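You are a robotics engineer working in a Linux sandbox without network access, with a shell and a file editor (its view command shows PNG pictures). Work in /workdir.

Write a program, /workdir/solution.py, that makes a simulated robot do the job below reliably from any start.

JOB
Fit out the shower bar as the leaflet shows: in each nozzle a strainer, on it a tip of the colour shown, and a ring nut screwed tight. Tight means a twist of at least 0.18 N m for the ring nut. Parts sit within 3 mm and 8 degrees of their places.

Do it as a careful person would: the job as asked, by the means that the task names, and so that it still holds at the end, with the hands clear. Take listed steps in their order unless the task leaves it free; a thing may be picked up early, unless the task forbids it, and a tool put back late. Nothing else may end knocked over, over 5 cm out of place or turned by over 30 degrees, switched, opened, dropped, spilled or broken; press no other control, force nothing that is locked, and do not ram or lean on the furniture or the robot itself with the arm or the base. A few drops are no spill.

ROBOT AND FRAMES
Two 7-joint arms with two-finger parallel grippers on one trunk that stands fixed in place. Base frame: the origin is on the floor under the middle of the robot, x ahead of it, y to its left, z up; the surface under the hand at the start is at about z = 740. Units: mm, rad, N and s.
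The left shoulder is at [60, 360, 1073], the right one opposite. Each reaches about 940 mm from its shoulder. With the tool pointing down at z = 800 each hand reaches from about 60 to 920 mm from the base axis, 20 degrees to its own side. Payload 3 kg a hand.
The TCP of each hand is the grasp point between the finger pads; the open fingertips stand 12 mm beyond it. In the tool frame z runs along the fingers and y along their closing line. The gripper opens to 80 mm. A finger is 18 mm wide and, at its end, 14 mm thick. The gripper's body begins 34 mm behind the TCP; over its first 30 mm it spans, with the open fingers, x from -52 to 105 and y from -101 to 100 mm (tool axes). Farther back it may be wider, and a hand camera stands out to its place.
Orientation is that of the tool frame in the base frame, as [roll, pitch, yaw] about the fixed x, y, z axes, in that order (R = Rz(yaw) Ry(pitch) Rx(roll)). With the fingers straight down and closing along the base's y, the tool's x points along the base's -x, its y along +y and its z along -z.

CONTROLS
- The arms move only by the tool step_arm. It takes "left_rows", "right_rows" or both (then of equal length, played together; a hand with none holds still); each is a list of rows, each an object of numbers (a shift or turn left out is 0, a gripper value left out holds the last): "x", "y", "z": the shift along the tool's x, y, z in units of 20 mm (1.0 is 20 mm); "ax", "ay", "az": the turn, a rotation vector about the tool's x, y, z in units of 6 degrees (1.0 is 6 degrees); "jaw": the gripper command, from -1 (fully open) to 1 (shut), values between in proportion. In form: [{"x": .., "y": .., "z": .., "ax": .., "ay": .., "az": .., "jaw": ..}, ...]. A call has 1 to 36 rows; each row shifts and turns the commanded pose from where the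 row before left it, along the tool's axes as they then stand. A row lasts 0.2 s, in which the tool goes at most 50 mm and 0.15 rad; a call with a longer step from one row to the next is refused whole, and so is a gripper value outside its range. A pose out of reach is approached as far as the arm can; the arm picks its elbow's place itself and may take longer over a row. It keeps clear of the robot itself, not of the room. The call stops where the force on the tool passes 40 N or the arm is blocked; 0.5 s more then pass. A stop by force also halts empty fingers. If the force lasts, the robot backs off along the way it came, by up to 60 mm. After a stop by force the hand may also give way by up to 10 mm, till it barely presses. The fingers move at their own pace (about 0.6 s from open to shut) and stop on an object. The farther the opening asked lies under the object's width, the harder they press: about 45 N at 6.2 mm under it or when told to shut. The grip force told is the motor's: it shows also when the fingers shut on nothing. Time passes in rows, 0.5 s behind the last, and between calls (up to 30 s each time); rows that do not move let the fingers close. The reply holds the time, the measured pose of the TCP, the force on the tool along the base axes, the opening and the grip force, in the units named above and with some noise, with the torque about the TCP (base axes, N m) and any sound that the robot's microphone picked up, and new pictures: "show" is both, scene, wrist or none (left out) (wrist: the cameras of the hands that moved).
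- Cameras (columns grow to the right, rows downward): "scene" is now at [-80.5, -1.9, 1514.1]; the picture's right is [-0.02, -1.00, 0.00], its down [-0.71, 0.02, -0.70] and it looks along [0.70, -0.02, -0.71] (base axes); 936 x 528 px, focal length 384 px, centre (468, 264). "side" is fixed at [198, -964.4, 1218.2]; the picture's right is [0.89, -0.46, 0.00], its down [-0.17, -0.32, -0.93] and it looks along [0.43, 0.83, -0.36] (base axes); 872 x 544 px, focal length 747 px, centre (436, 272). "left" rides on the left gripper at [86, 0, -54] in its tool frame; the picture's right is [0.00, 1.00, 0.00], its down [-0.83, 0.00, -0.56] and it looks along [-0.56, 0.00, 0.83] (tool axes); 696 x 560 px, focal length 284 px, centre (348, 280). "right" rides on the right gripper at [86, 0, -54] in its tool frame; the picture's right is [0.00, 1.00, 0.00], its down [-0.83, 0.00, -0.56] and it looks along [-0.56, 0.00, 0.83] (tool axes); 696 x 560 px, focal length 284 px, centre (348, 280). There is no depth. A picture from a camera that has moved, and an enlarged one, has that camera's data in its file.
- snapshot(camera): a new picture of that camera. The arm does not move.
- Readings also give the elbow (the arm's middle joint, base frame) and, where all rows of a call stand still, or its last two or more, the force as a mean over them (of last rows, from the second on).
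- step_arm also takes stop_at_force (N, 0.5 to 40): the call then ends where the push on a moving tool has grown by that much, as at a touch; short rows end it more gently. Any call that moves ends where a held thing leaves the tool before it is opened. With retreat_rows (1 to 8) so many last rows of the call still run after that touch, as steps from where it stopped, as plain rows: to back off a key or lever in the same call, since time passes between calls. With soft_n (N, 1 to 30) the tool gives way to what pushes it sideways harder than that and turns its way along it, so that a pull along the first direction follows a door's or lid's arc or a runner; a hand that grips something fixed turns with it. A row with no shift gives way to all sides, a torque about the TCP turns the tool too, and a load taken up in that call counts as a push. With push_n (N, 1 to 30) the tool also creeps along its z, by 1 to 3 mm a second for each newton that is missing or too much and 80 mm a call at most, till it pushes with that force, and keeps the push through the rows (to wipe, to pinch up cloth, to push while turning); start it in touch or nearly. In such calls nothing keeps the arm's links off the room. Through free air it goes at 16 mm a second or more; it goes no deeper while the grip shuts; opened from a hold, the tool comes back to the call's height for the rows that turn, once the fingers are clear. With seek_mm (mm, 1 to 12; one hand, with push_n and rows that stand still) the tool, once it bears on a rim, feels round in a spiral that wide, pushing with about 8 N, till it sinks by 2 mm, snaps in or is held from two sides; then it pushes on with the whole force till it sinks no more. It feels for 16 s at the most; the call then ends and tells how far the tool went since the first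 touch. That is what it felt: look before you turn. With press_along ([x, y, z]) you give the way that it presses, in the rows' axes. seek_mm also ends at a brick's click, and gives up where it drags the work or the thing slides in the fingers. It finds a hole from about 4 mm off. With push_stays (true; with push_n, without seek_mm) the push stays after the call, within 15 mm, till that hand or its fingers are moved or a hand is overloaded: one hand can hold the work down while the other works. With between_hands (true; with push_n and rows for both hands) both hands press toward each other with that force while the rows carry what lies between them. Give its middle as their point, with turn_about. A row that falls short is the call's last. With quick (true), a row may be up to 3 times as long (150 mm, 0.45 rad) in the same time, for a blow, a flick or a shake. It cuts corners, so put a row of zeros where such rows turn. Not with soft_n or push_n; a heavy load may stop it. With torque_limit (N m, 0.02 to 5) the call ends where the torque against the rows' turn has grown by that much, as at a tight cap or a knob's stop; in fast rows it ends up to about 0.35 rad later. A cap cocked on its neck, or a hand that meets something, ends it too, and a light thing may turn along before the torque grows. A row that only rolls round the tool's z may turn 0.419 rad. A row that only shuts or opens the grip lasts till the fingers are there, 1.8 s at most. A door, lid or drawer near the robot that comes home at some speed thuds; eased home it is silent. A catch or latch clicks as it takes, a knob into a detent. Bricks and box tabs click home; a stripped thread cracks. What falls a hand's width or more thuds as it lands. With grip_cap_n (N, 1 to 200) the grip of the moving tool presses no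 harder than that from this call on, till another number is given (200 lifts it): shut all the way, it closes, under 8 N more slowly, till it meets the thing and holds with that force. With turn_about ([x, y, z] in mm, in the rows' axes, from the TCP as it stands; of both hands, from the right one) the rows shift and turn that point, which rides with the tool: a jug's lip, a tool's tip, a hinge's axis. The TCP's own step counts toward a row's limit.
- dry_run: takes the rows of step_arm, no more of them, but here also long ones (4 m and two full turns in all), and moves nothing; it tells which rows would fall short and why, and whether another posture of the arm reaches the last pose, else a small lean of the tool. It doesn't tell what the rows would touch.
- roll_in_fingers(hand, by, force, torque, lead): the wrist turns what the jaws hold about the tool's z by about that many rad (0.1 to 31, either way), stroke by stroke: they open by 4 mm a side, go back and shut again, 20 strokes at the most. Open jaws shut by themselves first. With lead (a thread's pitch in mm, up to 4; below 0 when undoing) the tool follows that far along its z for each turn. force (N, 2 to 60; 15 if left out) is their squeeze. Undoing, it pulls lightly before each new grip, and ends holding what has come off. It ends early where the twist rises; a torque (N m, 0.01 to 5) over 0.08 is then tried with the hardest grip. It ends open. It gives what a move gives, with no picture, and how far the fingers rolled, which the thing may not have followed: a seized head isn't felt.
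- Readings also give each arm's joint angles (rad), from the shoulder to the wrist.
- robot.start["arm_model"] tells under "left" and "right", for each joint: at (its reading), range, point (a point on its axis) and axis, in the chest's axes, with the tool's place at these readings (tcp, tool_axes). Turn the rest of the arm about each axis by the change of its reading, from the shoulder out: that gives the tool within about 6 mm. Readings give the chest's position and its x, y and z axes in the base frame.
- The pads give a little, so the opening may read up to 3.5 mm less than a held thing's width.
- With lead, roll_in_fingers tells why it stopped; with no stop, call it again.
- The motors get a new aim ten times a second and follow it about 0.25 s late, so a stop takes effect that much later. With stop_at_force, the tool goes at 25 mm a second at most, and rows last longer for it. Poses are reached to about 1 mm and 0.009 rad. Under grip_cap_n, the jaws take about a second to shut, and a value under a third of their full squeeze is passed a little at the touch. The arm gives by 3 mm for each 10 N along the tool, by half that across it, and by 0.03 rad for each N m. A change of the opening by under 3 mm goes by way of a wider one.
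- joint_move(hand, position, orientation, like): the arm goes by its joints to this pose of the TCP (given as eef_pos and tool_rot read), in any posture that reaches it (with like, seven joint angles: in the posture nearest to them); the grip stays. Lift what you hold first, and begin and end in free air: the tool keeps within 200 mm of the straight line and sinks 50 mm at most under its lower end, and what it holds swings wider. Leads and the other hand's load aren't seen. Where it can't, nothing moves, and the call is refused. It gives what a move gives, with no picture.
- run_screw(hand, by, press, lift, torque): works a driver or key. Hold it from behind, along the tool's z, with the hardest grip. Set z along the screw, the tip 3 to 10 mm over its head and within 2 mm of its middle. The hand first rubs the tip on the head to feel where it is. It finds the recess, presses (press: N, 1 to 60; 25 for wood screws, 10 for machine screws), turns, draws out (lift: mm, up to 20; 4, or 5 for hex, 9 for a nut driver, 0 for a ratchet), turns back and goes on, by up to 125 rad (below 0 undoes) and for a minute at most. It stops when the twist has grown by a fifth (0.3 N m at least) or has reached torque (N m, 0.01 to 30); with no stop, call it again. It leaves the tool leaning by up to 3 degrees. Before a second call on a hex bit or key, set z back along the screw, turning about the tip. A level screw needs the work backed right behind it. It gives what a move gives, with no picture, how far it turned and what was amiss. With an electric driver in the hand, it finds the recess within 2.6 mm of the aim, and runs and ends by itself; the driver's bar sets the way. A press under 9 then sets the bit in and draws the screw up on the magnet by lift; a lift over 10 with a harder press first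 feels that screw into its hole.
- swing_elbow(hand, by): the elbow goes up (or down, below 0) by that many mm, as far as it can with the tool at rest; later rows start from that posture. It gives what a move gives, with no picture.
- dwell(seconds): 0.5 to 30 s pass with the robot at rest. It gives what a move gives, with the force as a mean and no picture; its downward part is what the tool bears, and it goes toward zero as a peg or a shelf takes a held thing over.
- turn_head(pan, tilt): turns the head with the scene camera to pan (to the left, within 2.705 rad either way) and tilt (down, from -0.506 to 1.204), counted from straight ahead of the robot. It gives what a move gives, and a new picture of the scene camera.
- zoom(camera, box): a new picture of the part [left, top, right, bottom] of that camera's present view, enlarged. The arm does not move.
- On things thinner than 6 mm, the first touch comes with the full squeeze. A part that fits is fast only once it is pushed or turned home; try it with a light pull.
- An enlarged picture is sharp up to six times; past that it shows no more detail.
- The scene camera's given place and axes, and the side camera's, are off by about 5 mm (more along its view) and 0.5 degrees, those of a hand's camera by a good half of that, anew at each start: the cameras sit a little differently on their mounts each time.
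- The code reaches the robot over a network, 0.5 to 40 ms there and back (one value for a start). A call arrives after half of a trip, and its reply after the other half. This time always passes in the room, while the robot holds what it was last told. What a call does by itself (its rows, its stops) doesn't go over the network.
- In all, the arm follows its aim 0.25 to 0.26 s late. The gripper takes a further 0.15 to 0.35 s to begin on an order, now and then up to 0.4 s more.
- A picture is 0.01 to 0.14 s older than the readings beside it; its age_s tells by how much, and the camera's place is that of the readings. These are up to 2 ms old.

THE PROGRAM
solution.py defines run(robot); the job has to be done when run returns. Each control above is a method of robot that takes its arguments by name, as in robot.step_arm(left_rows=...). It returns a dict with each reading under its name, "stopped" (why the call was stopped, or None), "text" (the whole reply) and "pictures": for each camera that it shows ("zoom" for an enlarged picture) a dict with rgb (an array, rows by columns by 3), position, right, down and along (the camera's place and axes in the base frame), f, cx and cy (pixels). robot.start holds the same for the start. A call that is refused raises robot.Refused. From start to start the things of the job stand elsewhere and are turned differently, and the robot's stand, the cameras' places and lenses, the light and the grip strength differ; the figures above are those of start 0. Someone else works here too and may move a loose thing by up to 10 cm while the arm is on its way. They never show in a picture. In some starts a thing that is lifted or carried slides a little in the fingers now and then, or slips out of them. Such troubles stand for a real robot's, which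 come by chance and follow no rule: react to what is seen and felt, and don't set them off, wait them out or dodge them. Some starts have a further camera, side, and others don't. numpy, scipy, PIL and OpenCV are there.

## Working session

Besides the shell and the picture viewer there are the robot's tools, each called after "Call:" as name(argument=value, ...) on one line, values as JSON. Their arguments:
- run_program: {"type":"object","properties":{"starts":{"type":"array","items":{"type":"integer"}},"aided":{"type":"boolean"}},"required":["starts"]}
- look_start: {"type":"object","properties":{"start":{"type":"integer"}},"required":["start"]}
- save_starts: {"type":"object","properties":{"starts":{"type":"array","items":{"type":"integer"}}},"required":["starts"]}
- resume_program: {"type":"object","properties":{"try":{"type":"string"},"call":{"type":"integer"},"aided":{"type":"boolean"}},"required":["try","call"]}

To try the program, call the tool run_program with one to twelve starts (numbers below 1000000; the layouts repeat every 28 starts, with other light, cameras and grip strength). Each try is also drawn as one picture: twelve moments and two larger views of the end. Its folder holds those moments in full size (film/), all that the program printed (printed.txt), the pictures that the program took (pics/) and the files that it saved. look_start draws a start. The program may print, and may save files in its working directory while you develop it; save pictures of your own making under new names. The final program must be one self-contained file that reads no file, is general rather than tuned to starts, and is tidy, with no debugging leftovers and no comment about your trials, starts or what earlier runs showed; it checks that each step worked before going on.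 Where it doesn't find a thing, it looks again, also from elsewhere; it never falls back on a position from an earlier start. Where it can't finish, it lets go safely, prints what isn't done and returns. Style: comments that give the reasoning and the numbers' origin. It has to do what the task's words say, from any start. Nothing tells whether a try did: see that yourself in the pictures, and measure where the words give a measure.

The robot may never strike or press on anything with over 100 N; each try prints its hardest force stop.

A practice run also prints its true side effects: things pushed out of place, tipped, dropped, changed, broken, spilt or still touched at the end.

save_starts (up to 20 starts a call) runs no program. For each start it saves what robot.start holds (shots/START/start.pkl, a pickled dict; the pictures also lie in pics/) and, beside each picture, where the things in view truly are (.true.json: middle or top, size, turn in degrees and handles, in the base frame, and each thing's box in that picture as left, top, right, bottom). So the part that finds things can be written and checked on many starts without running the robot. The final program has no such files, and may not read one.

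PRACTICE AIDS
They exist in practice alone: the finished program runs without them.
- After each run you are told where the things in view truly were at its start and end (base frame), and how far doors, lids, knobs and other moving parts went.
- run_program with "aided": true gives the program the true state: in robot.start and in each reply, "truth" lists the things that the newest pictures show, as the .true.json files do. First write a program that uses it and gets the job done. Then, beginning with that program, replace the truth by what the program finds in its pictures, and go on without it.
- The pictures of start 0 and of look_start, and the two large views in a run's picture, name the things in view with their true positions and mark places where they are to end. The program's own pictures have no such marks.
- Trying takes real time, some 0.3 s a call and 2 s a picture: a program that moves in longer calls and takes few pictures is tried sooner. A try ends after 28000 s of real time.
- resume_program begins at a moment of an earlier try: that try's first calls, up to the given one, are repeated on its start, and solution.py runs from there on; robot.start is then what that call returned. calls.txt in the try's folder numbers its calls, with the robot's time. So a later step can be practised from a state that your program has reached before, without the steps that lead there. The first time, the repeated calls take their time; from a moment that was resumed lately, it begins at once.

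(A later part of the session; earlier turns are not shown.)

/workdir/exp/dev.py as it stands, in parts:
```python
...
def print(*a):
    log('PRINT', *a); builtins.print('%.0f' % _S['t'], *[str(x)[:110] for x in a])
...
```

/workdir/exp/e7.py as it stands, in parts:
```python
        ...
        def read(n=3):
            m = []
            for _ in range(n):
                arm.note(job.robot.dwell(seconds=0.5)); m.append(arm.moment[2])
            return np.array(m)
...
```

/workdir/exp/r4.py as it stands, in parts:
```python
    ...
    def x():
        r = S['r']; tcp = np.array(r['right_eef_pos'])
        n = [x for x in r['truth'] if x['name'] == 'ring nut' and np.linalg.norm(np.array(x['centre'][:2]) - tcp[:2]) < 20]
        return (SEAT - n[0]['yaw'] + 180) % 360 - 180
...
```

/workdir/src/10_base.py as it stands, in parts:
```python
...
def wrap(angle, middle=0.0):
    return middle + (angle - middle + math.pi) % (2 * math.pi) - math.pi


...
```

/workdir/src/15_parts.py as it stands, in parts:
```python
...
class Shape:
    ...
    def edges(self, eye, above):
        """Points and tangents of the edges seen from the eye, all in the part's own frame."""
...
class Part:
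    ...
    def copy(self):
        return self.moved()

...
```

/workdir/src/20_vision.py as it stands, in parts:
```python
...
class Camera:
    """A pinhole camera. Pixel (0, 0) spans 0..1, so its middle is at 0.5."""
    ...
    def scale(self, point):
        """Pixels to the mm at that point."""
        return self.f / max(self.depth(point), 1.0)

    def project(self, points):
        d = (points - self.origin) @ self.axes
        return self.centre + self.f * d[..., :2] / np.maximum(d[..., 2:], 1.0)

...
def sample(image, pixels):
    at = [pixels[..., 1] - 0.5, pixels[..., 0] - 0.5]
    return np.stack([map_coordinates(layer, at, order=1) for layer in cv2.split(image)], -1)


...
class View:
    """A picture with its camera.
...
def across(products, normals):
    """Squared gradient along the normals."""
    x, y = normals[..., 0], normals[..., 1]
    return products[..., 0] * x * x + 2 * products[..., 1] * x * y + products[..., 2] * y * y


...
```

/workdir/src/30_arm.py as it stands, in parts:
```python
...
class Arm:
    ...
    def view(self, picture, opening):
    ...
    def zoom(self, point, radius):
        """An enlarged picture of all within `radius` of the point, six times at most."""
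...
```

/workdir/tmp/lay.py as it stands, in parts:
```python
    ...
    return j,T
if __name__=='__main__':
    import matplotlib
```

View /workdir/tmp/ribs.png

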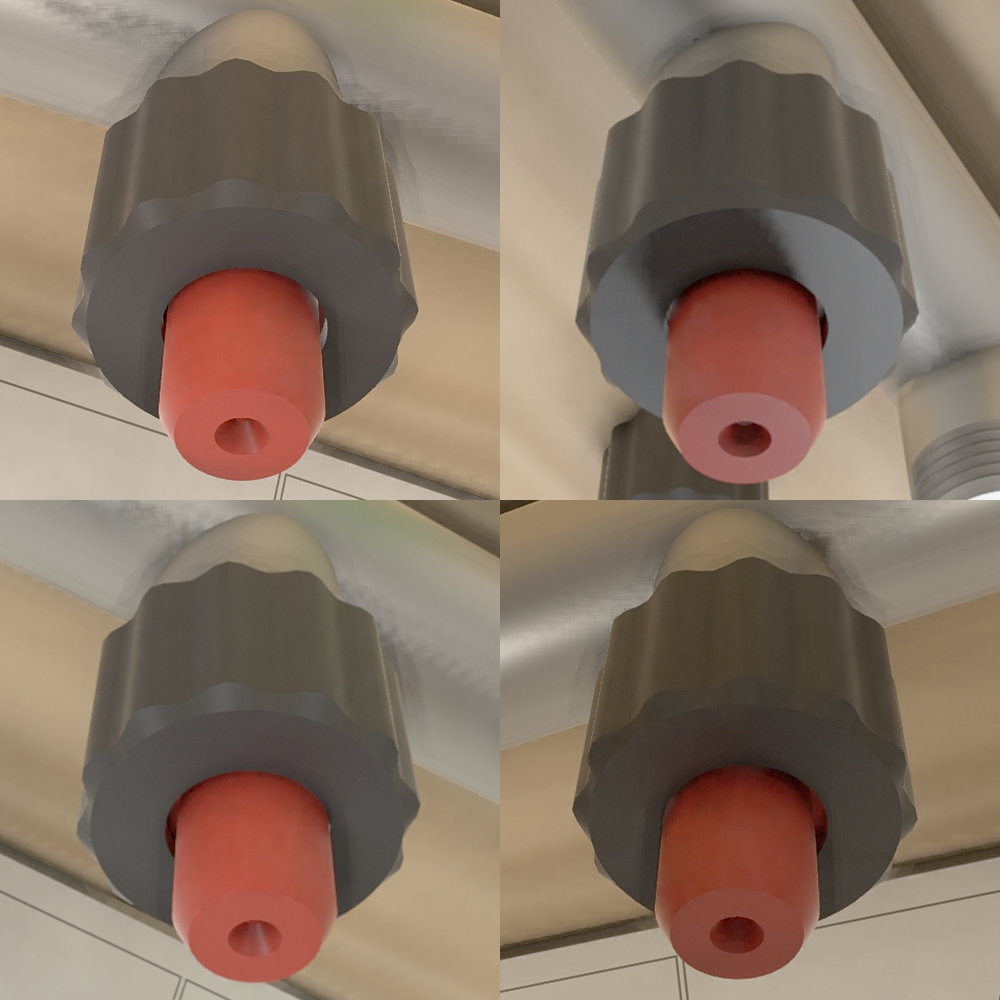

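```bash
cd /workdir && cat src/10_base.py src/20_vision.py; cat runs/020_start1/pics/315_zoom.json
```

```text
import math
from dataclasses import dataclass
from functools import cache
from itertools import product

import cv2
import numpy as np
from scipy.ndimage import map_coordinates
from scipy.optimize import least_squares, minimize
from scipy.spatial.transform import Rotation

# ---------------------------------------------------------------------------------------------
# Geometry (mm and rad, base frame)
# ---------------------------------------------------------------------------------------------

DEG = math.pi / 180
UP = np.array([0.0, 0.0, 1.0])
LEVEL = np.array([1.0, 1.0, 0.0])        # drops the height from a vector
BENCH_Z = 740.0


def length(v):
    return float(np.linalg.norm(v))


def unit(v):
    return v / (length(v) + 1e-9)


def turn(rotvec):
    return Rotation.from_rotvec(rotvec).as_matrix()


def rotvec(matrix):
    return Rotation.from_matrix(matrix).as_rotvec()


def wrap(angle, middle=0.0):
    return middle + (angle - middle + math.pi) % (2 * math.pi) - math.pi


def heading(angle):
    return np.array([math.cos(angle), math.sin(angle), 0.0])


def at_height(point, z):
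    return np.array([point[0], point[1], z], float)


def tool_axes(yaw, lean):
    """Tool frame with a level closing line. At yaw 0 the hand's camera is on the robot's side;
    lean 0 is fingers down, and more lowers the camera's side."""
    ahead, closing = heading(yaw), heading(yaw + math.pi / 2)
    along = math.sin(lean) * ahead - math.cos(lean) * UP
    return np.stack([-math.cos(lean) * ahead - math.sin(lean) * UP, closing, along], 1)


def frame_along(axis):
    """Some frame whose z is the axis."""
    x = np.cross([0.0, 1.0, 0.0] if abs(axis[1]) < 0.9 else [1.0, 0.0, 0.0], axis)
    x /= length(x)
    return np.stack([x, np.cross(axis, x), axis], 1)


def shortfall(value, wanted):
    return max(0.0, wanted - value)


# ---------------------------------------------------------------------------------------------
# Pictures
# ---------------------------------------------------------------------------------------------

class Camera:
    """A pinhole camera. Pixel (0, 0) spans 0..1, so its middle is at 0.5."""

    def __init__(self, origin, axes, f, centre):
        self.origin, self.axes, self.f, self.centre = origin, axes, f, centre

    def remounted(self, mount):
        """The camera shifted (mm) and turned (rad) in its own axes."""
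        return Camera(self.origin + self.axes @ mount[:3], self.axes @ turn(mount[3:]), self.f, self.centre)

    def depth(self, points):
        return (points - self.origin) @ self.axes[:, 2]

    def scale(self, point):
        """Pixels to the mm at that point."""
        return self.f / max(self.depth(point), 1.0)

    def project(self, points):
        d = (points - self.origin) @ self.axes
        return self.centre + self.f * d[..., :2] / np.maximum(d[..., 2:], 1.0)

    def ray(self, pixel):
        d = self.axes @ np.append((pixel - self.centre) / self.f, 1.0)
        return d / length(d)

    def on_level(self, pixel, z):
        d = self.ray(pixel)
        return self.origin + d * (z - self.origin[2]) / min(d[2], -1e-3)


def sample(image, pixels):
    at = [pixels[..., 1] - 0.5, pixels[..., 0] - 0.5]
    return np.stack([map_coordinates(layer, at, order=1) for layer in cv2.split(image)], -1)


def pixels_of(mask):
    return np.argwhere(mask)[:, ::-1] + 0.5


def tint_of(rgb):
    log = np.log(cv2.GaussianBlur(rgb.astype(np.float32), (0, 0), 0.8) + 8)
    return np.dstack([log[..., 0] - log[..., 1], log[..., 2] - log[..., 1], log[..., 1]])


class View:
    """A picture with its camera.

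    Colours are judged as log(R/G), log(B/G) and log G less the same for the bench's wood, which
    takes out colour cast and exposure. `hidden` marks where the hand is in the way.
    """

    def __init__(self, rgb, camera, wood):
        self.rgb, self.camera = rgb, camera
        self.size = np.array(rgb.shape[1::-1])
        self.tint = tint_of(rgb) - wood
        self.hidden = self.cover([])
        self.hand_tcp = self.hand_axes = None
        self._edges = None

    def shows(self, points, margin=2):
        pixels = self.camera.project(points)
        return ((pixels >= margin) & (pixels < self.size - margin)).all(-1) & (self.camera.depth(points) > 5)

    def cover(self, lumps):
        """The pixels covered by convex lumps, each given by points on it."""
        mask = np.zeros(self.rgb.shape[:2], np.uint8)
        for points in lumps:
            pixels = self.camera.project(points[self.camera.depth(points) > 3]) - 0.5
            if len(pixels) > 2:
                hull = cv2.convexHull(np.round(np.clip(pixels, -2e4, 2e4) * 8).astype(np.int32))
                cv2.fillConvexPoly(mask, hull, 1, shift=3)
        return mask > 0

    def outline(self, part):
        return self.cover([part.hoops(lump) for lump in part.shape.lumps])

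    def mask(self, colour):
        """The limits lie about halfway between the wood and each colour."""
        red, blue, light = cv2.split(self.tint)
        if colour == 'green':
            return (red < -0.4) & (blue < 0.25)
        if colour == 'red':
            return red > 0.45
        if colour == 'blue':
            return (red < -0.3) & (blue > 0.55)
        if colour == 'yellow':
            return (blue < -0.4) & (abs(red) < 0.35)
        if colour == 'black':
            return (light - 2 * blue < -1.15) & (light < -0.35) & (abs(red + 0.1) < 0.3) & (blue < 0.55)
        return (blue > 0.16) & (light > -0.2) & (abs(red + 0.15) < 0.25)     # pale paper or plastic

    def patches(self, colour, blind):
        """The connected patches of a colour, each made convex: a nut's top often looks grey."""
        mask = (self.mask(colour) & ~blind).astype(np.uint8)
        if colour == 'black':            # thin dark seams and rims are not nuts
            mask = cv2.morphologyEx(mask, cv2.MORPH_OPEN, np.ones((3, 3), np.uint8))
        for contour in cv2.findContours(mask, cv2.RETR_EXTERNAL, cv2.CHAIN_APPROX_SIMPLE)[0]:
            if cv2.contourArea(contour) > 20:
                yield cv2.fillConvexPoly(np.zeros_like(mask), cv2.convexHull(contour), 1) > 0

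    def edges(self, scale):
        """Gradient products xx, xy, yy: sharp, and levelled off and widened for a coarse search."""
        if self._edges is None:
            sigma = max(0.8, 0.12 * scale)
            image = cv2.GaussianBlur(self.rgb.astype(np.float32), (0, 0), sigma)
            light = cv2.GaussianBlur(image, (0, 0), 4 * sigma) + 10
            # Scaled so that a step by a given share of the light reads as about that share.
            gy, gx = (g * 2.5 * sigma / light for g in np.gradient(image, axis=(0, 1)))
            sharp = np.dstack([(gx * gx).sum(-1), (gx * gy).sum(-1), (gy * gy).sum(-1)])
            # Levelling keeps the glints on the pipe from outvoting the faint edges of a dark part.
            even = sharp / (sharp[..., :1] + sharp[..., 2:] + 0.12 ** 2)
            self._edges = sharp, cv2.GaussianBlur(even, (0, 0), 0.25 * scale)
        return self._edges


def across(products, normals):
    """Squared gradient along the normals."""
    x, y = normals[..., 0], normals[..., 1]
    return products[..., 0] * x * x + 2 * products[..., 1] * x * y + products[..., 2] * y * y


@dataclass
class Marks:
    """Where the edges of a part were found in one view."""
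    points: np.ndarray                   # on the part as it was supposed to lie
    normals: np.ndarray
    pixels: np.ndarray
    weights: np.ndarray
    scale: float
    support: float                       # near 0 on bare wood, 0.4 to 0.9 on the part

    def misfit(self, camera, points):
        """Distances across the edges. A stray edge counts less from 0.15 mm on, and as errors
        along one edge hang together, the whole view weighs like 16 points good to 0.15 mm."""
        mm = ((camera.project(points) - self.pixels) * self.normals).sum(1) / self.scale
        share = self.weights / (self.weights.sum() + 1e-6)
        return np.sign(mm) * np.sqrt(np.log1p((mm / 0.15) ** 2) * 16 * share)


def find_marks(view, part, span, roam=0.0, above=-1.0):
    """Slide the part's edges over the picture by up to `roam` mm to where they agree best with
    it, then look for the strongest edge within `span` mm across each."""
    frame = frame_along(part.axis)
    points, tangents = part.shape.edges((view.camera.origin - part.foot) @ frame, above)
    points, tangents = part.foot + points @ frame.T, tangents @ frame.T
    scale = view.camera.scale(part.middle)
    pixels = view.camera.project(points)
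    along = view.camera.project(points + 0.1 * tangents) - pixels
    along /= np.linalg.norm(along, axis=1, keepdims=True) + 1e-9
    normals = along[:, ::-1] * [1, -1]
    sharp, wide = view.edges(scale)

    ticks = np.arange(-roam, roam + 0.01, 0.4) * scale
    shifts = np.stack(np.meshgrid(ticks, ticks), -1).reshape(-1, 1, 2)
    cells = np.clip(pixels + shifts, 0, view.size - 1).astype(int)
    products = wide[cells[..., 1], cells[..., 0]]
    votes = (across(products, normals) - across(products, along)).sum(1) / max(len(points), 1)
    pixels = pixels + shifts[votes.argmax()]

    steps = np.linspace(-span, span, 25)
    trail = pixels[:, None] + normals[:, None] * (steps * scale)[:, None]
    strength = np.sqrt(np.maximum(across(sample(sharp, trail), normals[:, None]), 0))
    peak, rows = strength.argmax(1), np.arange(len(points))
    weights = np.minimum(strength[rows, peak], 0.3) * (peak > 0) * (peak < len(steps) - 1)
    return Marks(points, normals, trail[rows, peak], weights, scale, float(votes.max()))


def fit_part(views, guess, slack, roam, frame=np.eye(3), pivot=None, above=-1.0):
    """The pose that puts the part's edges on those in the views, and how well they support it.

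    slack holds how far the guess may be off: three shifts (mm) and three turns (rad, about the
    pivot) in the axes of the frame. Edges lower on the part than `above` are taken as hidden.
    """
    pivot = guess.middle if pivot is None else pivot
    slack = np.asarray(slack, float)

    def motion(q):
        return frame @ (q * slack)[:3], turn(frame @ (q * slack)[3:])

    def misfit(q):
        shift, rotation = motion(q)
        return np.concatenate([q] + [m.misfit(view.camera, pivot + shift + arms @ rotation.T)
                                     for view, m, arms in seen])

    q = np.zeros(6)
    for span, reach in ((0.9, roam), (0.7, 0.0), (0.45, 0.0)):
        shift, rotation = motion(q)
        marks = [find_marks(view, guess.moved(shift, rotation, pivot), span, reach, above) for view in views]
        seen = [(view, m, (m.points - pivot - shift) @ rotation) for view, m in zip(views, marks)]
        q = least_squares(misfit, q, max_nfev=25).x
    part = guess.moved(*motion(q), pivot)
    return part, float(np.mean([find_marks(view, part, 0.3, 0.0, above).support for view in views]))


COMPASS = np.array([heading(a)[:2] for a in np.arange(24) * 15 * DEG])


def extent(pixels):
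    """How far a convex outline reaches in each of 24 directions."""
    return (pixels @ COMPASS.T).max(0)


def outline_misfit(view, patch_extent, part):
    """By how many mm the part, posed so, would stand out from its patch, in each direction."""
    pixels = view.camera.project(part.hoops(sum(part.shape.lumps, [])))
    return (extent(pixels) - patch_extent) / view.camera.scale(part.core)


def any_pose(views, patches, colour):
    """The pose of a part that may lie any way, from its patches in two views.

    The outline gives a few likely poses; the edges sharpen them and tell a nut's ends apart.
    """
    # The point nearest to both rays through the patches' middles.
    aside = [np.eye(3) - np.outer(ray, ray)
             for ray in (view.camera.ray(pixels_of(patch).mean(0)) for view, patch in zip(views, patches))]
    core = np.linalg.solve(sum(aside), sum(a @ view.camera.origin for a, view in zip(aside, views)))
    extents = [extent(pixels_of(patch)) for patch in patches]

    def posed(q, axis):
        part = Part(colour, core + q[:3], turn(frame_along(axis)[:, :2] @ q[3:] / 15) @ axis)
        return part.moved(part.foot - part.core)

    def misfit(q, axis):
        return np.concatenate([outline_misfit(view, e, posed(q, axis)) for view, e in zip(views, extents)])

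    likely = []
    for axis in [UP, -UP] + [heading(a) for a in np.arange(8) * 45 * DEG]:
        fit = least_squares(misfit, np.zeros(5), args=(axis,), loss='cauchy', f_scale=0.6, max_nfev=25)
        part = posed(fit.x, axis)
        if all(part.axis @ other.axis < math.cos(6 * DEG) for other in likely):
            likely.append(part)
    return max((fit_part(views, part, (2, 2, 2, 0.1, 0.1, 0.1), 2.4) for part in likely), key=lambda fit: fit[1])
{"position": [687.6, -80.7, 913.0], "right": [-0.365, 0.931, -0.002], "down": [0.7688, 0.3026, 0.5633], "along": [0.5251, 0.2041, -0.8262], "f": 1141.1, "cx": 354.0, "cy": 165.3, "age_s": 0.05}
```

```bash
cd /workdir && cat > tmp/ribs.py <<'E'
import sys, glob, json, pickle, re
exec(''.join(open(f'src/{n}.py').read() for n in ('10_base','15_parts','20_vision')))
def load(run):
    metas = []
    for f in sorted(glob.glob(f'{run}/pics/*zoom.json')):
        metas.append((f[:-5] + '.png', json.load(open(f))))
    out = []
    for v in pickle.load(open(f'{run}/fits.pkl', 'rb')):
        if v['guess'][0] == 'black' and v['fit'][0][2] > 790 and v['who'] in ('fit', 'screw') and v['support'] > 0.3:
            o, ax, f, c = v['cams'][0]
            m = [(np.linalg.norm(o - d['position']) + 50 * np.linalg.norm(ax[:, 2] - d['along']), p) for p, d in metas if abs(d['f'] - f) < 0.2 and abs(d['cx'] - c[0]) < .2 and abs(d['cy'] - c[1]) < .2]
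            if not m: continue
            rgb = cv2.imread(min(m)[1])[..., ::-1].copy()
            out.append((v['who'], View(rgb, Camera(o, ax, f, c), np.zeros(3)), Part('black', *v['fit'])))
    return out
def scores(view, nut, n=10, tip=18.6, depth=1.4, zs=(1.5, 24), power=1, steps=36):
    sharp = view.edges(view.camera.scale(nut.middle))[0]
    even = sharp / (sharp[..., :1] + sharp[..., 2:] + 0.12 ** 2)
    a = np.arange(0, 360, 2) * DEG + 0.01
    out = []
    facing = math.atan2(*(view.camera.origin - nut.foot)[1::-1])
    for ph in np.arange(steps) * 2 * math.pi / n / steps:
        s = 0
        for z, half in zip(zs, (70, 140)):
            aa = a[abs(wrap(a - facing)) < half * DEG]
            def px(aa):
                r = tip - depth * abs(np.sin(n / 2 * (aa - ph))) ** power
                return view.camera.project(nut.foot + np.stack([r * np.cos(aa), r * np.sin(aa), z + 0 * aa], 1))
            p = px(aa); t = px(aa + 0.002) - p; t /= np.linalg.norm(t, axis=1, keepdims=True)
            pr = sample(even, p)
            s += (across(pr, t[:, ::-1] * [1, -1]) - across(pr, t)).mean()
        out.append(s)
    return np.array(out)
if __name__ == '__main__':
    D = sum((load(f'runs/020_start{s}') for s in (1, 28, 29, 57)), [])
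    print(len(D))
    def q(**k): return np.mean([(lambda s: s.max() - s.mean())(scores(v, p, steps=18, **k)) for _, v, p in D])
    for n in (8, 9, 10, 11, 12): print('n', n, round(q(n=n), 3))
    for tip in (18.2, 18.5, 18.8, 19.1):
        print('tip', tip, [round(q(tip=tip, depth=d), 3) for d in (0.8, 1.1, 1.4, 1.8)])
E
python3 tmp/ribs.py
```

```text
16
n 8 0.168
n 9 0.102
n 10 0.144
n 11 0.157
n 12 0.481
tip 18.2 [np.float64(0.107), np.float64(0.167), np.float64(0.14), np.float64(0.09)]
tip 18.5 [np.float64(0.071), np.float64(0.107), np.float64(0.173), np.float64(0.133)]
tip 18.8 [np.float64(0.077), np.float64(0.078), np.float64(0.094), np.float64(0.144)]
tip 19.1 [np.float64(0.083), np.float64(0.082), np.float64(0.075), np.float64(0.101)]
```

```bash
cd /workdir && cat > tmp/ribs2.py <<'E'
import sys; sys.path.insert(0,'tmp')
from ribs import *
D = sum((load(f'runs/020_start{s}') for s in (1, 28, 29, 57)), [])
def q(**k): return round(float(np.mean([(lambda s: s.max() - s.mean())(scores(v, p, n=12, steps=15, **k)) for _, v, p in D])), 3)
for tip in (18.2, 18.4, 18.6, 18.8):
    print('tip', tip, [q(tip=tip, depth=d) for d in (0.9, 1.1, 1.4, 1.7)])
print('power', [q(tip=18.5, depth=1.3, power=p) for p in (0.7, 1, 1.3, 1.6, 2)])
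print('z0', [q(tip=18.5, depth=1.3, zs=(z, 24)) for z in (0.6, 0.9, 1.2, 1.5, 1.8, 2.1)])
print('z1', [q(tip=18.5, depth=1.3, zs=(1.5, z)) for z in (23.4, 23.7, 24, 24.3, 24.6)])
truth = [86, 66, 55, 55, -16, -16, -161, 179, 86, 69, 55, 38, 86, 68, 56, 36]
for (w, v, p), t in zip(D, truth):
    s = scores(v, p, n=12, tip=18.5, depth=1.3, steps=30); print(w, t, s.argmax(), (s.argmax() - t) % 30, round(s.max(), 2), round(s.min(), 2))
E
python3 tmp/ribs2.py
```

```text
tip 18.2 [0.31, 0.273, 0.197, 0.142]
tip 18.4 [0.428, 0.429, 0.324, 0.206]
tip 18.6 [0.423, 0.504, 0.48, 0.333]
tip 18.8 [0.334, 0.454, 0.567, 0.479]
power [0.326, 0.453, 0.524, 0.566, 0.588]
z0 [0.678, 0.645, 0.551, 0.453, 0.328, 0.264]
z1 [0.418, 0.449, 0.453, 0.405, 0.36]
fit 86 26 0 1.37 0.06
screw 66 10 4 0.72 0.14
fit 55 23 28 0.85 0.13
screw 55 28 3 0.74 0.11
fit -16 18 4 0.61 0.16
screw -16 16 2 0.88 0.13
fit -161 19 0 1.35 0.2
screw 179 25 26 0.54 0.1
fit 86 26 0 1.23 0.07
screw 69 14 5 0.6 0.19
fit 55 23 28 0.53 0.2
screw 38 12 4 0.75 0.11
fit 86 26 0 1.43 0.04
screw 68 12 4 0.68 0.15
fit 56 0 4 0.71 0.16
screw 36 3 27 0.78 0.13
```

```bash
cd /workdir && cat > tmp/ribs3.py <<'E'
import sys; sys.path.insert(0,'tmp')
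from ribs import *
D = sum((load(f'runs/020_start{s}') for s in (1, 28, 29, 57)), [])
truth = [86, 66, 55, 55, -16, -16, -161, 179, 86, 69, 55, 38, 86, 68, 56, 36]
EV = []
for _, v, p in D:
    sharp = v.edges(v.camera.scale(p.middle))[0]; EV.append(sharp / (sharp[..., :1] + sharp[..., 2:] + 0.12 ** 2))
def one(i, ph, tip, depth, power, z, half):
    _, view, nut = D[i]
    aa = math.atan2(*(view.camera.origin - nut.foot)[1::-1]) + np.arange(-half, half, 2) * DEG
    def px(aa):
        r = tip - depth * abs(np.sin(6 * (aa - ph))) ** power
        return view.camera.project(nut.foot + np.stack([r * np.cos(aa), r * np.sin(aa), z + 0 * aa], 1))
    p = px(aa); t = px(aa + 0.002) - p; t /= np.linalg.norm(t, axis=1, keepdims=True)
    pr = sample(EV[i], p)
    return (across(pr, t[:, ::-1] * [1, -1]) - across(pr, t)).mean()
for z, half in ((0.8, 70), (24, 140)):
    r = minimize(lambda q: -np.mean([one(i, truth[i] * DEG, *q, half) for i in range(16)]), [18.8, 1.4, 1.5, z], method='Powell', options=dict(xtol=.02, ftol=.002))
    print(r.x.round(2), round(r.fun, 2))
    errs = []
    for i in range(16):
        s = [one(i, (truth[i] + d) * DEG, *r.x, half) for d in range(-15, 15)]; errs.append((int(np.argmax(s)) - 15, round(float(max(s)), 2)))
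    print(errs)
E
python3 tmp/ribs3.py
```

```text
[18.32  1.26  1.72  0.66] -0.78
[(2, 0.52), (0, 0.9), (0, 0.87), (0, 0.88), (1, 0.81), (0, 0.88), (-1, 0.53), (0, 0.84), (0, 0.74), (0, 0.83), (-1, 0.66), (0, 0.93), (1, 0.56), (0, 0.91), (0, 0.89), (0, 0.94)]
[18.39  1.26  2.09 23.63] -0.53
[(-1, 0.47), (1, 0.6), (0, 0.55), (0, 0.57), (0, 0.64), (1, 0.59), (2, 0.45), (0, 0.5), (0, 0.54), (0, 0.49), (-1, 0.44), (0, 0.46), (-1, 0.48), (0, 0.61), (0, 0.63), (0, 0.63)]
```

```bash
cd /workdir && cat src/40_bench.py src/60_plan.py
```

```text
# ---------------------------------------------------------------------------------------------
# What stands on the bench
# ---------------------------------------------------------------------------------------------

NOZZLE_Z = BENCH_Z + 68.0
NOZZLE_PITCH = 70.0
WALL_Y = 690.0                           # the room's wall, left of the bar's middle
# Height of a part's foot over the nozzle's rim once it is in its place. The nut first rests on
# the thread, and two turns of 2 mm bring it down to its stop.
SEAT = {STRAINER: -22.5, TIP: 8.7, NUT: -5.2}
NUT_TIGHT = -9.3
# A part is let go this far over its seat and drops home by itself. For the strainer that keeps the
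# fingertips, which reach below its collar, off the nozzle.
RELEASE = {STRAINER: 6.0, TIP: 1.0, NUT: 1.0}


@dataclass
class Block:
    """Something in the way: a box on the bench, grown sideways by `rounding` and all round by
    `dome`. Its top may slope up along its own x. As nothing overhangs, a hand that is clear of a
    block can also rise straight up from there."""
    centre: np.ndarray
    angle: float
    half: tuple
    top: float
    rounding: float = 0.0
    dome: float = 0.0
    slope: float = 0.0

    def roof(self, x):
        return self.top + self.slope * np.clip(x + self.half[0], 0, 2 * self.half[0])

    def clearance(self, points):
        x, y = points[:, 0] - self.centre[0], points[:, 1] - self.centre[1]
        cos, sin = math.cos(self.angle), math.sin(self.angle)
        x, y = cos * x + sin * y, cos * y - sin * x
        aside = corner_distance(abs(x) - self.half[0], abs(y) - self.half[1]) - self.rounding
        if self.slope:
            return float(np.maximum(aside, (points[:, 2] - self.roof(x)) / math.hypot(1, self.slope)).min())
        return float(corner_distance(aside, points[:, 2] - self.top).min()) - self.dome

    def hull(self, margin):
        ring = np.array([heading(a) for a in (np.arange(12) + 0.5) * 30 * DEG])
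        rim = np.sign(ring) * [*self.half, 0] + ring * (self.rounding + self.dome + margin)
        lid = rim + np.outer(self.roof(rim[:, 0]) + 0.75 * self.dome + margin - BENCH_Z, UP)
        return at_height(self.centre, BENCH_Z) + np.concatenate([rim, lid]) @ turn(self.angle * UP).T


def corner_distance(a, b):
    """Distance from the quarter plane a <= 0, b <= 0; below 0 inside it."""
    return np.hypot(np.maximum(a, 0), np.maximum(b, 0)) + np.minimum(np.maximum(a, b), 0)


def block_of(part):
    top = part.hoops(part.shape.section)[:, 2].max()
    half = part.shape.height / 2 * math.sin(part.tilt)
    return Block(part.middle, math.atan2(part.axis[1], part.axis[0]), (half, 0), top, part.shape.radius + 1)


@dataclass
class Fixture:
    """Where a big thing stands. Its own x runs away from the robot, its y along its length."""
    centre: np.ndarray
    angle: float

    def point(self, x, y, z=BENCH_Z):
        return at_height(self.centre + turn(self.angle * UP) @ [x, y, 0], z)

    def block(self, x, y, half, height, **form):
        return Block(self.point(x, y), self.angle, half, BENCH_Z + height, **form)


def find_fixture(views, colour, levels, inside, outside, x_range, max_angle, known=()):
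    """Lay a pattern of boxes (x0, x1, y0, y1) on a plan of the bench: those `inside` should have
    the colour at all the levels, those `outside` not. The `known` blocks are left out. Returns the
    best place and its score, 1 for a full match."""
    cell, half = 2.0, np.array([130, 270])
    x, y = np.meshgrid(np.arange(x_range[0] - half[0], x_range[1] + half[0], cell),
                       np.arange(-850, 850, cell), indexing='ij')
    coloured, seen = np.zeros(x.shape), np.zeros(x.shape)
    for view in views:
        mask, match, visible = view.mask(colour), True, True
        hidden = view.hidden | view.cover([block.hull(2.0) for block in known])
        for z in levels:
            points = np.stack([x, y, np.full_like(x, z)], -1)
            column, row = np.moveaxis(np.clip(view.camera.project(points), 0, view.size - 1).astype(int), -1, 0)
            visible = visible & view.shows(points) & ~hidden[row, column]
            match = match & mask[row, column]
        coloured += match & visible
        seen += visible
    plan = ((2 * coloured - seen) / np.maximum(seen, 1)).astype(np.float32)

    u, v = np.meshgrid(*(np.arange(-h, h + 1, cell) for h in half), indexing='ij')
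    best = (None, -1.0)
    for angle in np.arange(-max_angle, max_angle + 0.1, 1.5) * DEG:
        a, b = u * math.cos(angle) + v * math.sin(angle), v * math.cos(angle) - u * math.sin(angle)
        yes, no = (sum((a >= x0) & (a < x1) & (b >= y0) & (b < y1) for x0, x1, y0, y1 in boxes)
                   for boxes in (inside, outside))
        pattern = (yes / yes.sum() - no / no.sum()) / 2
        scores = cv2.matchTemplate(plan, pattern.astype(np.float32), cv2.TM_CCORR)
        at = np.unravel_index(scores.argmax(), scores.shape)
        if scores[at] > best[1]:
            best = Fixture(np.array([x[at] + half[0], y[at] + half[1], BENCH_Z]), angle), float(scores[at])
    return best


class Bench:
    """The fixtures, the loose parts as last seen, and what sits on each nozzle."""

    def __init__(self):
        self.bar = self.leaflet = self.holder = None
        self.loose = []
        self.ghosts = []                 # sightings that a close look did not bear out
        self.stacks = [[] for _ in range(5)]

    def nozzle(self, index):
        """The nozzle as a part whose foot is the middle of its rim; counted from the robot's right."""
        return Part('steel', self.bar.point(0, (index - 2) * NOZZLE_PITCH, NOZZLE_Z), UP)

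    def nozzle_under(self, part):
        if part.middle[2] < NOZZLE_Z - 15:
            return None
        return next((i for i in range(5) if length((part.middle - self.nozzle(i).foot) * LEVEL) < 13), None)

    def fitted(self):
        return [part for stack in self.stacks for part in stack]

    # --- the fixtures ---

    def find_bar(self, views):
        """By its two green clamps, 64 x 22 mm, 48 high and 352 apart. Good to about 10 mm."""
        ends = (-176, 176)
        around = [(x - 8, x + 8, y - 11, y + 11) for x in (-38, 38) for y in ends]
        around += [(-32, 32, y + side - 5, y + side + 5) for y in ends for side in (-16, 16)]
        bar, score = find_fixture(views, 'green', (BENCH_Z + 7, BENCH_Z + 44),
                                  [(-27, 27, y - 7, y + 7) for y in ends], around, (500, 950), 15)
        self.bar = bar if score > 0.2 else None

    def find_leaflet_and_holder(self, views):
        """The leaflet by its pale lower edge, 418 mm long, behind the bar; then the white holder.
        Returns whether both were found."""
        self.leaflet = self.holder = None
        x = self.bar.centre[0]
        leaflet, score = find_fixture(
            views, 'pale', (BENCH_Z + 2,), [(2, 22, -209, 209)],
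            [(-22, -2, -209, 209), (2, 14, -260, -215), (2, 14, 215, 260)], (x + 40, x + 300), 30, self.fixed_blocks())
        self.leaflet = leaflet if score > 0.3 else None
        around = [(-32, -22, -115, 115), (22, 32, -115, 115), (-20, 20, -140, -117), (-20, 20, 117, 140)]
        holder, score = find_fixture(views, 'pale', (BENCH_Z + 5, BENCH_Z + 14), [(-20, 20, -115, 115)],
                                     around, (400, 950), 30, self.fixed_blocks())
        self.holder = holder if score > 0.5 else None
        return bool(self.leaflet and self.holder)

    def fixed_blocks(self, colour=None):
        """The fixtures, or those of them that show this colour. Nearly all show black somewhere."""
        bar = self.bar
        blocks = [(bar.block(0, 0, (0, 185), 25, dome=16.8), ''),                                   # pipe
                  (bar.block(0, -209, (19, 9), 44), 'yellow red'),                                  # brass cap
                  (bar.block(0, 203, (25, 3), 50), '')]                                             # flange
        for y in (-176, 176):                                                                       # clamps, bolts
            blocks += [(bar.block(0, y, (32, 11), 48), 'green'), (bar.block(0, y, (25, 0), 52, rounding=5), '')]
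        blocks += [(Block(self.nozzle(i).foot, 0, (0, 0), NOZZLE_Z, 13), '') for i in range(5)]
        if self.leaflet:                                       # 265 mm high, leaning back by 30 degrees
            sheet = self.leaflet.block(70, 0, (76, 218), 0, slope=1 / math.tan(30 * DEG))
            blocks.append((sheet, 'green red yellow blue'))
        if self.holder and colour != 'black':
            blocks.append((self.holder.block(0, 0, (21, 117), 15), ''))
        return [block for block, colours in blocks if colour in (None, 'black') or colour in colours]

    def blocks(self, but=()):
        """All that a hand has to keep clear of."""
        wall = self.bar.block(0, WALL_Y + 100, (900, 100), 1000)
        return self.fixed_blocks() + [wall] + [block_of(p) for p in self.loose + self.fitted() if p not in but]

    def blocks_round(self, index, but=()):
        """The same for work on one nozzle."""
        foot = self.nozzle(index).foot
        return [block for block in self.blocks(but) if not block.rounding or length((block.centre - foot) * LEVEL) > 10]

    def way_out(self, part):
        """The shift that draws a part out from under the bulge of the pipe and its ends."""
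        rim = (part.hoops(part.shape.section) - self.bar.centre) @ turn(self.bar.angle * UP)
        side = math.copysign(1, rim[:, 0].mean())
        under = rim[(rim[:, 1] > -220) & (rim[:, 1] < 208) & (rim[:, 2] < 25)]
        depth = (np.where(under[:, 1] > 198, 27, 21) - side * under[:, 0]).max(initial=0)
        return side * depth * heading(self.bar.angle) * (abs(rim[:, 0].mean()) > 15)

    def has_room(self, point):
        """On this bench's top, which reaches from 490 mm before the bar to 330 behind it."""
        x, y, _ = (point - self.bar.centre) @ turn(self.bar.angle * UP)
        return -490 < x < 320 and abs(y) < 635

    # --- the loose parts ---

    def blind(self, view, colour=None):
        """Where the view tells nothing of loose parts (of this colour)."""
        blocks = self.fixed_blocks(colour) + [block_of(p) for p in self.fitted() if colour in (None, p.colour)]
        return view.hidden | view.cover([block.hull(2.0) for block in blocks])

    def sightings(self, view, colour):
        """Patches of the colour with about a part's size, taken for upright parts."""
        shape, blind = SHAPE[colour], self.blind(view, colour)
        rim = cv2.dilate(np.pad(blind, 1, constant_values=True).astype(np.uint8), np.ones((5, 5)))[1:-1, 1:-1] > 0
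        height = np.mean([z for _, z in shape.lumps[0]]) if shape is STRAINER else 0.45 * shape.height
        for patch in view.patches(colour, blind):
            spot = view.camera.on_level(pixels_of(patch).mean(0), BENCH_Z + height)
            if not self.has_room(spot):
                continue
            part = Part(colour, at_height(spot, BENCH_Z), UP)
            outline = view.outline(part)
            if 0.3 < patch.sum() / max(outline.sum(), 1) < 2.2 and outline[patch].mean() > 0.45:
                cut_off = (patch & rim).any()
                part.doubt = 2.5 / view.camera.scale(spot) + cut_off * shape.radius
                yield part

    def update(self, view):
        """Take in a wide view: better places, new parts, and parts that are no longer there."""
        in_the_open = ~self.blind(view)
        for colour in SHAPE:
            for sighting in self.sightings(view, colour):
                def gap(part):
                    return length((part.core - sighting.core) * LEVEL) - part.doubt - sighting.doubt
                known = min((p for p in self.loose + self.ghosts if p.colour == colour), key=gap, default=None)
                if known is None or gap(known) > 9:
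                    self.loose.append(sighting)
                elif sighting.doubt < known.doubt:
                    known.take_pose(sighting)
            mask = view.mask(colour)
            others = view.cover([block_of(p).hull(0) for p in self.loose if p.colour != colour])
            for part in [p for p in self.loose if p.colour == colour and view.shows(p.core, 15)]:
                outline = view.outline(part)
                if (view.camera.scale(part.core) > 0.7 and (in_the_open & ~others)[outline].mean() > 0.8
                        and mask[outline].mean() < 0.05):
                    self.loose.remove(part)


# ---------------------------------------------------------------------------------------------
# Choosing grips
# ---------------------------------------------------------------------------------------------

# The TCP's height over a standing part's foot: the pads then hold the strainer's collar, the
# tip's body clear of its flange, and the nut's upper half.
GRIP_STANDING = {STRAINER: 33.0, TIP: 20.0, NUT: 22.0}
# The same along a fallen part, far enough from the foot for the fingers to clear the bench once
# the part has been stood up.
GRIP_FALLEN = {STRAINER: 28.0, TIP: 16.0, NUT: 19.0}
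# Let go at a smaller tilt than this, a part drops back onto its foot (about half its tipping angle).
RIGHTS_ITSELF = {STRAINER: 5 * DEG, TIP: 27 * DEG, NUT: 25 * DEG}
STANDING = 12 * DEG
SCREW_OPENING = 47
# The arm strays from its path by about 1 mm, at worst by 2.5. Where nothing else will do, a gap
# within that is tried too: the hand goes down gently and stops at a touch.
SAFE_GAP, LEAST_GAP = 2.5, 0.0
LEANS = [0.0] + [sign * a * DEG for a in range(7, 57, 7) for sign in (-1, 1)]


@dataclass
class Move:
    """Pick a part up, and fit it on a nozzle or (with none given) stand it on a free spot."""
    cost: float
    arm: Arm
    part: Part
    pick: Pose
    opening: float
    put: Pose = None
    nozzle: int = None


def in_hand(part, tcp, axes):
    """The part in the tool frame."""
    return Part(part.colour, (part.foot - tcp) @ axes, part.axis @ axes)


def held_at(held, tcp, axes):
    return held.moved(tcp, axes)


def righting_lean(held):
    """The lean of the hand at which the held part stands upright."""
    return -math.atan2(held.axis[0], -held.axis[2])


def opening_for(part, yaw, play):
    return round(np.ptp(part.hoops(part.shape.section) @ heading(yaw + math.pi / 2)) + 2 * play)


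def headroom(pose, skin):
    """How far the hand is off the bench."""
    return pose.tcp[2] + (skin @ pose.axes[2]).min() - BENCH_Z


def purchase(part, pose):
    """How many mm of the part's flank lie between the pads (18 x 18 mm), well in from their edges."""
    (_, low), (_, high) = part.shape.flanks[-1]
    line = (part.foot + np.outer(np.arange(low + 0.5, high), part.axis) - pose.tcp) @ pose.axes
    return float((np.clip(8 - abs(line[:, 0]), 0, 1) * np.clip(9.5 - abs(line[:, 2] - 1), 0, 1)).sum())


class Planner:
    """Looks for poses that the arm reaches and that keep the whole hand clear of everything.

    Costs are in rough units of "awkwardness": ten degrees of lean cost 1, a stop on the bench on
    the way costs 7, and a gap under 9 mm costs the more the narrower it is.
    """

    def __init__(self, crew):
        self.crew, self.bench = crew, crew.bench
        self.failed = []                 # (arm, pose) that looked possible and were not

    def has_failed(self, arm, pose):
        """One failure may have been bad luck."""
        return sum(arm is a and length(pose.tcp - p.tcp) / 5 + 100 * math.hypot(pose.yaw - p.yaw, pose.lean - p.lean) < 12
                   for a, p in self.failed) > 1

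    def cost(self, arm, pose, opening, blocks):
        skin = hand_skin(opening)
        if self.crew.spare_room(arm, pose) < 10 or headroom(pose, skin) < 1.9 or self.has_failed(arm, pose):
            return math.inf
        gap = clearance(pose, skin, blocks)
        return math.inf if gap < SAFE_GAP else abs(pose.lean) / (10 * DEG) + 0.15 * shortfall(gap, 9) ** 2

    def stance(self, arm, pose_at, yaws, opening, blocks):
        """The cheapest of the poses at these yaws, which come in order of preference."""
        best = math.inf, None
        for rank, yaw in enumerate(yaws):
            pose = pose_at(yaw)
            if 0.04 * rank + abs(pose.lean) / (10 * DEG) < best[0]:
                cost = 0.04 * rank + self.cost(arm, pose, opening, blocks)
                best = (cost, pose) if cost < best[0] else best
        return best

    def all_yaws(self, arm, point, best=None):
        """Every 15 degrees from square to the bar, by their distance from the arm's own direction."""
        best = arm.azimuth(point) if best is None else best
        yaws = [wrap(self.bench.bar.angle + a * DEG, arm.middle_yaw(point)) for a in range(0, 360, 15)]
        return sorted(yaws, key=lambda yaw: abs(yaw - best))

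    def grip_pose(self, part, yaw, lean):
        """The fingertips stay 2 mm over the bench, or over the rim of a nozzle that the part is in."""
        along = (GRIP_STANDING if part.tilt < STANDING else GRIP_FALLEN)[part.shape]
        tcp = part.foot + along * part.axis
        closing = heading(yaw + math.pi / 2)
        tcp = tcp + closing * ((part.middle - tcp) @ closing)
        fingertips = 12 * math.cos(lean) + 9.5 * abs(math.sin(lean))
        floor = NOZZLE_Z if self.bench.nozzle_under(part) is not None else BENCH_Z
        return Pose(at_height(tcp, max(tcp[2], floor + 2 + fingertips)), yaw, lean)

    def pick(self, arm, part, lean, blocks, yaws=None):
        """(cost, pose, opening). Where room is short, the fingers open less wide."""
        best = math.inf, None, None
        for extra, play in ((0.0, 7), (1.5, 4)):
            for group in [self.all_yaws(arm, part.foot)] if yaws is None else [[yaw] for yaw in yaws]:
                if extra < best[0]:
                    opening = opening_for(part, group[0], play)
                    cost, pose = self.stance(arm, lambda yaw: self.grip_pose(part, yaw, lean), group, opening, blocks)
                    best = (cost + extra, pose, opening) if cost + extra < best[0] else best
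        return best

    def tight_pick(self, arm, part, blocks):
        """Like pick, for a part against the bar or at the end of the arm's reach: yaw and lean are
        free, and the pads may take it by its top and near their edge."""
        def pose_at(q):
            yaw, lean, ahead, up = q
            return self.grip_pose(part, yaw * DEG, lean * DEG).shifted(ahead * heading(yaw * DEG) + abs(up) * UP)

        def weigh(q):
            """The cost, and by how much the pose misses what is needed at the least."""
            pose = pose_at(q)
            skin = hand_skin(opening_for(part, pose.yaw, 4))
            gap, reach, hold = clearance(pose, skin, blocks), self.crew.spare_room(arm, pose), purchase(part, pose)
            return (abs(pose.lean) / (10 * DEG) + 0.15 * shortfall(gap, 9) ** 2 + 0.05 * shortfall(reach, 10) ** 2
                    + 0.25 * shortfall(hold, 8) ** 2 + 0.02 * (q[2] ** 2 + q[3] ** 2),
                    shortfall(gap, LEAST_GAP) + shortfall(reach, 1.5) + shortfall(hold, 2.5)
                    + shortfall(headroom(pose, skin), 1.9) + self.has_failed(arm, pose))

        def strain(q):
            return np.dot(weigh(q), (1, 20))

        seeds = [min(([yaw / DEG, lean, ahead, 3] for lean in range(-40, 41, 10) for ahead in (-4, 4)), key=strain)
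                 for yaw in self.all_yaws(arm, part.foot)]
        best = math.inf, None, None
        for seed in sorted(seeds, key=strain)[:5]:
            for size in (6, -3, 1.5):
                seed = minimize(strain, seed, method='Nelder-Mead', options={
                    'initial_simplex': seed + size * np.eye(5, 4, -1), 'maxfev': 120, 'xatol': 0.2, 'fatol': 0.1}).x
            cost, missed = weigh(seed)
            if missed < 0.1 and cost < best[0]:
                best = cost, pose_at(seed), opening_for(part, seed[0] * DEG, 4)
        return best

    def can_pick(self, part, blocks):
        return any(self.pick(arm, part, lean, blocks)[0] < 5 for lean in LEANS[:7] for arm in self.crew.arms)

    def direct(self, part, index):
        """From where it stands straight onto the nozzle. The hand may turn about the vertical on
        the way, but has to keep its lean for the part to stay upright."""
        best = Move(math.inf, None, part, None, 0)
        if part.tilt > STANDING:
            return best
        tcp = self.bench.nozzle(index).foot + (SEAT[part.shape] + GRIP_STANDING[part.shape] + RELEASE[part.shape]) * UP
        at_part, at_nozzle = self.bench.blocks([part]), self.bench.blocks_round(index, [part])
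        for lean in LEANS[:11]:
            for arm in self.crew.arms:
                if 2 * abs(lean) / (10 * DEG) >= best.cost:
                    return best
                put_cost, put = self.stance(arm, lambda yaw: Pose(tcp, yaw, lean), self.all_yaws(arm, tcp),
                                            opening_for(part, 0, 6), at_nozzle)
                if put_cost < best.cost:
                    cost, pick, opening = self.pick(arm, part, lean, at_part)
                    cost += put_cost + length(tcp - arm.shoulder) / 1000
                    if cost < best.cost:
                        best = Move(cost, arm, part, pick, opening, put, index)
        return best

    def free_spots(self, near, but=()):
        """Places that both hands reach upright, the roomiest first."""
        blocks, spots = self.bench.blocks(but), []
        for x in range(430, 680, 30):
            for y in range(-240, 241, 30):
                spot = np.array([x, y, BENCH_Z + 5])
                if all(self.crew.spare_room(arm, Pose(spot, arm.azimuth(spot))) > 10 for arm in self.crew.arms):
                    room = min(block.clearance(spot[None]) for block in blocks)
                    spots.append((min(room, 120) - 0.04 * length(spot - near), room, at_height(spot, BENCH_Z)))
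        return [spot for _, room, spot in sorted(spots, key=lambda entry: -entry[0]) if room > 30][:3]

    def set_down(self, arm, held, pose, spots, blocks):
        """(cost, pose) that stands the held part on the bench, for a hand now at `pose`. Where the
        hand cannot lean that far, the part is laid on its side, to be stood up with a new grip."""
        hoops, upright = held.hoops(held.shape.section), righting_lean(held)
        options = []                     # (extra cost, lean)
        if abs(held.axis[1]) < math.sin(15 * DEG):
            for short in np.arange(0, RIGHTS_ITSELF[held.shape], 2 * DEG):
                options.append((short / (3 * DEG), upright - math.copysign(short, upright)))
            flat = upright - math.copysign(90 * DEG, upright)
            options += [(15 + short / (5 * DEG), flat - math.copysign(short, flat))
                        for short in np.arange(0, 26, 5) * DEG]
        else:                            # held end to end or askew: it is put down as it lay
            options = [(15.0, pose.lean)]

        def easiest_yaw(spot, lean):
            """A lying part is best taken up again if its top points away from the robot, and
            fingers that point back at the robot leave the wrist the most play."""
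            x, y, z = tool_axes(0, lean) @ held.axis
            if abs(z) < 0.7:
                return wrap(arm.azimuth(spot) - math.atan2(y, x), arm.middle_yaw(spot))
            if abs(lean) < 22 * DEG or abs(lean - pose.lean) < 10 * DEG:
                return pose.yaw
            return arm.azimuth(spot) - (lean > 0) * arm.sign * math.pi

        best = math.inf, None
        for (extra, lean), spot in product(options, spots):
            def pose_at(yaw):
                axes = tool_axes(yaw, lean)
                return Pose(at_height(spot - axes @ held.middle, BENCH_Z - (hoops @ axes[2]).min()), yaw, lean)
            if abs(lean) < 65 * DEG and extra + abs(lean) / (10 * DEG) < best[0]:
                cost, put = self.stance(arm, pose_at, self.all_yaws(arm, spot, easiest_yaw(spot, lean)), 56, blocks)
                best = (cost + extra, put) if cost + extra < best[0] else best
        return best

    def relay(self, part):
        """To a free spot, where either hand can take it afresh; a fallen part is stood up on the
        way. For that the fingers close across it, and the hand then tips over by the part's tilt."""
        best = Move(math.inf, None, part, None, 0)
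        blocks, spots = self.bench.blocks([part]), self.free_spots(part.foot, [part])
        arms = [arm for arm in self.crew.arms if length(part.middle - arm.shoulder) < 965]

        def consider(arm, cost, pick, opening):
            nonlocal best
            cost += 7 + length(part.foot - arm.shoulder) / 1000
            if cost < best.cost:
                cost += self.set_down(arm, in_hand(part, pick.tcp, pick.axes), pick, spots, blocks)[0]
                best = Move(cost, arm, part, pick, opening) if cost < best.cost else best

        lying = STANDING < part.tilt < math.pi - STANDING
        bearing = math.atan2(part.axis[1], part.axis[0])
        for lean in np.arange(-52, 29, 4) * DEG if part.tilt > STANDING else LEANS[:7]:
            for arm in arms:
                yaws = [wrap(bearing + k * math.pi, arm.middle_yaw(part.foot)) for k in (0, 1)]
                for choice in ([yaw] for yaw in yaws) if lying else [None]:
                    if 7 + abs(lean) / (10 * DEG) < best.cost:
                        consider(arm, *self.pick(arm, part, lean, blocks, choice))
        if best.cost > (11 if part.tilt < STANDING else 40):
            for arm in arms:
                consider(arm, *self.tight_pick(arm, part, blocks))
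        return best

    def strokes(self, index):
        """(arm, pose at the start of a stroke, its angle) for screwing: the longest clockwise
        stroke to be had, with the hand upright if it can be."""
        tcp = self.bench.nozzle(index).foot + (NUT_TIGHT + GRIP_STANDING[NUT]) * UP
        blocks, skin = self.bench.blocks_round(index), hand_skin(SCREW_OPENING)
        best, step = (0.0, None), 7 * DEG
        for lean in LEANS[:11]:
            for arm in sorted(self.crew.arms, key=lambda arm: length(tcp - arm.shoulder)):
                worth, run = 1 / (1 + abs(lean) / (30 * DEG)), 0
                for yaw in arm.middle_yaw(tcp) + np.arange(-20, 21) * step if 40 * worth > best[0] else ():
                    pose = Pose(tcp, yaw, lean)
                    free = (self.crew.spare_room(arm, pose) > 6 and not self.has_failed(arm, pose)
                            and clearance(pose, skin, blocks) > SAFE_GAP + 1)
                    run = run + 1 if free else 0
                    if run > 3 and (run - 1) * worth > best[0]:
                        best = (run - 1) * worth, (arm, pose, (run - 1) * step)
        return best[1]
```

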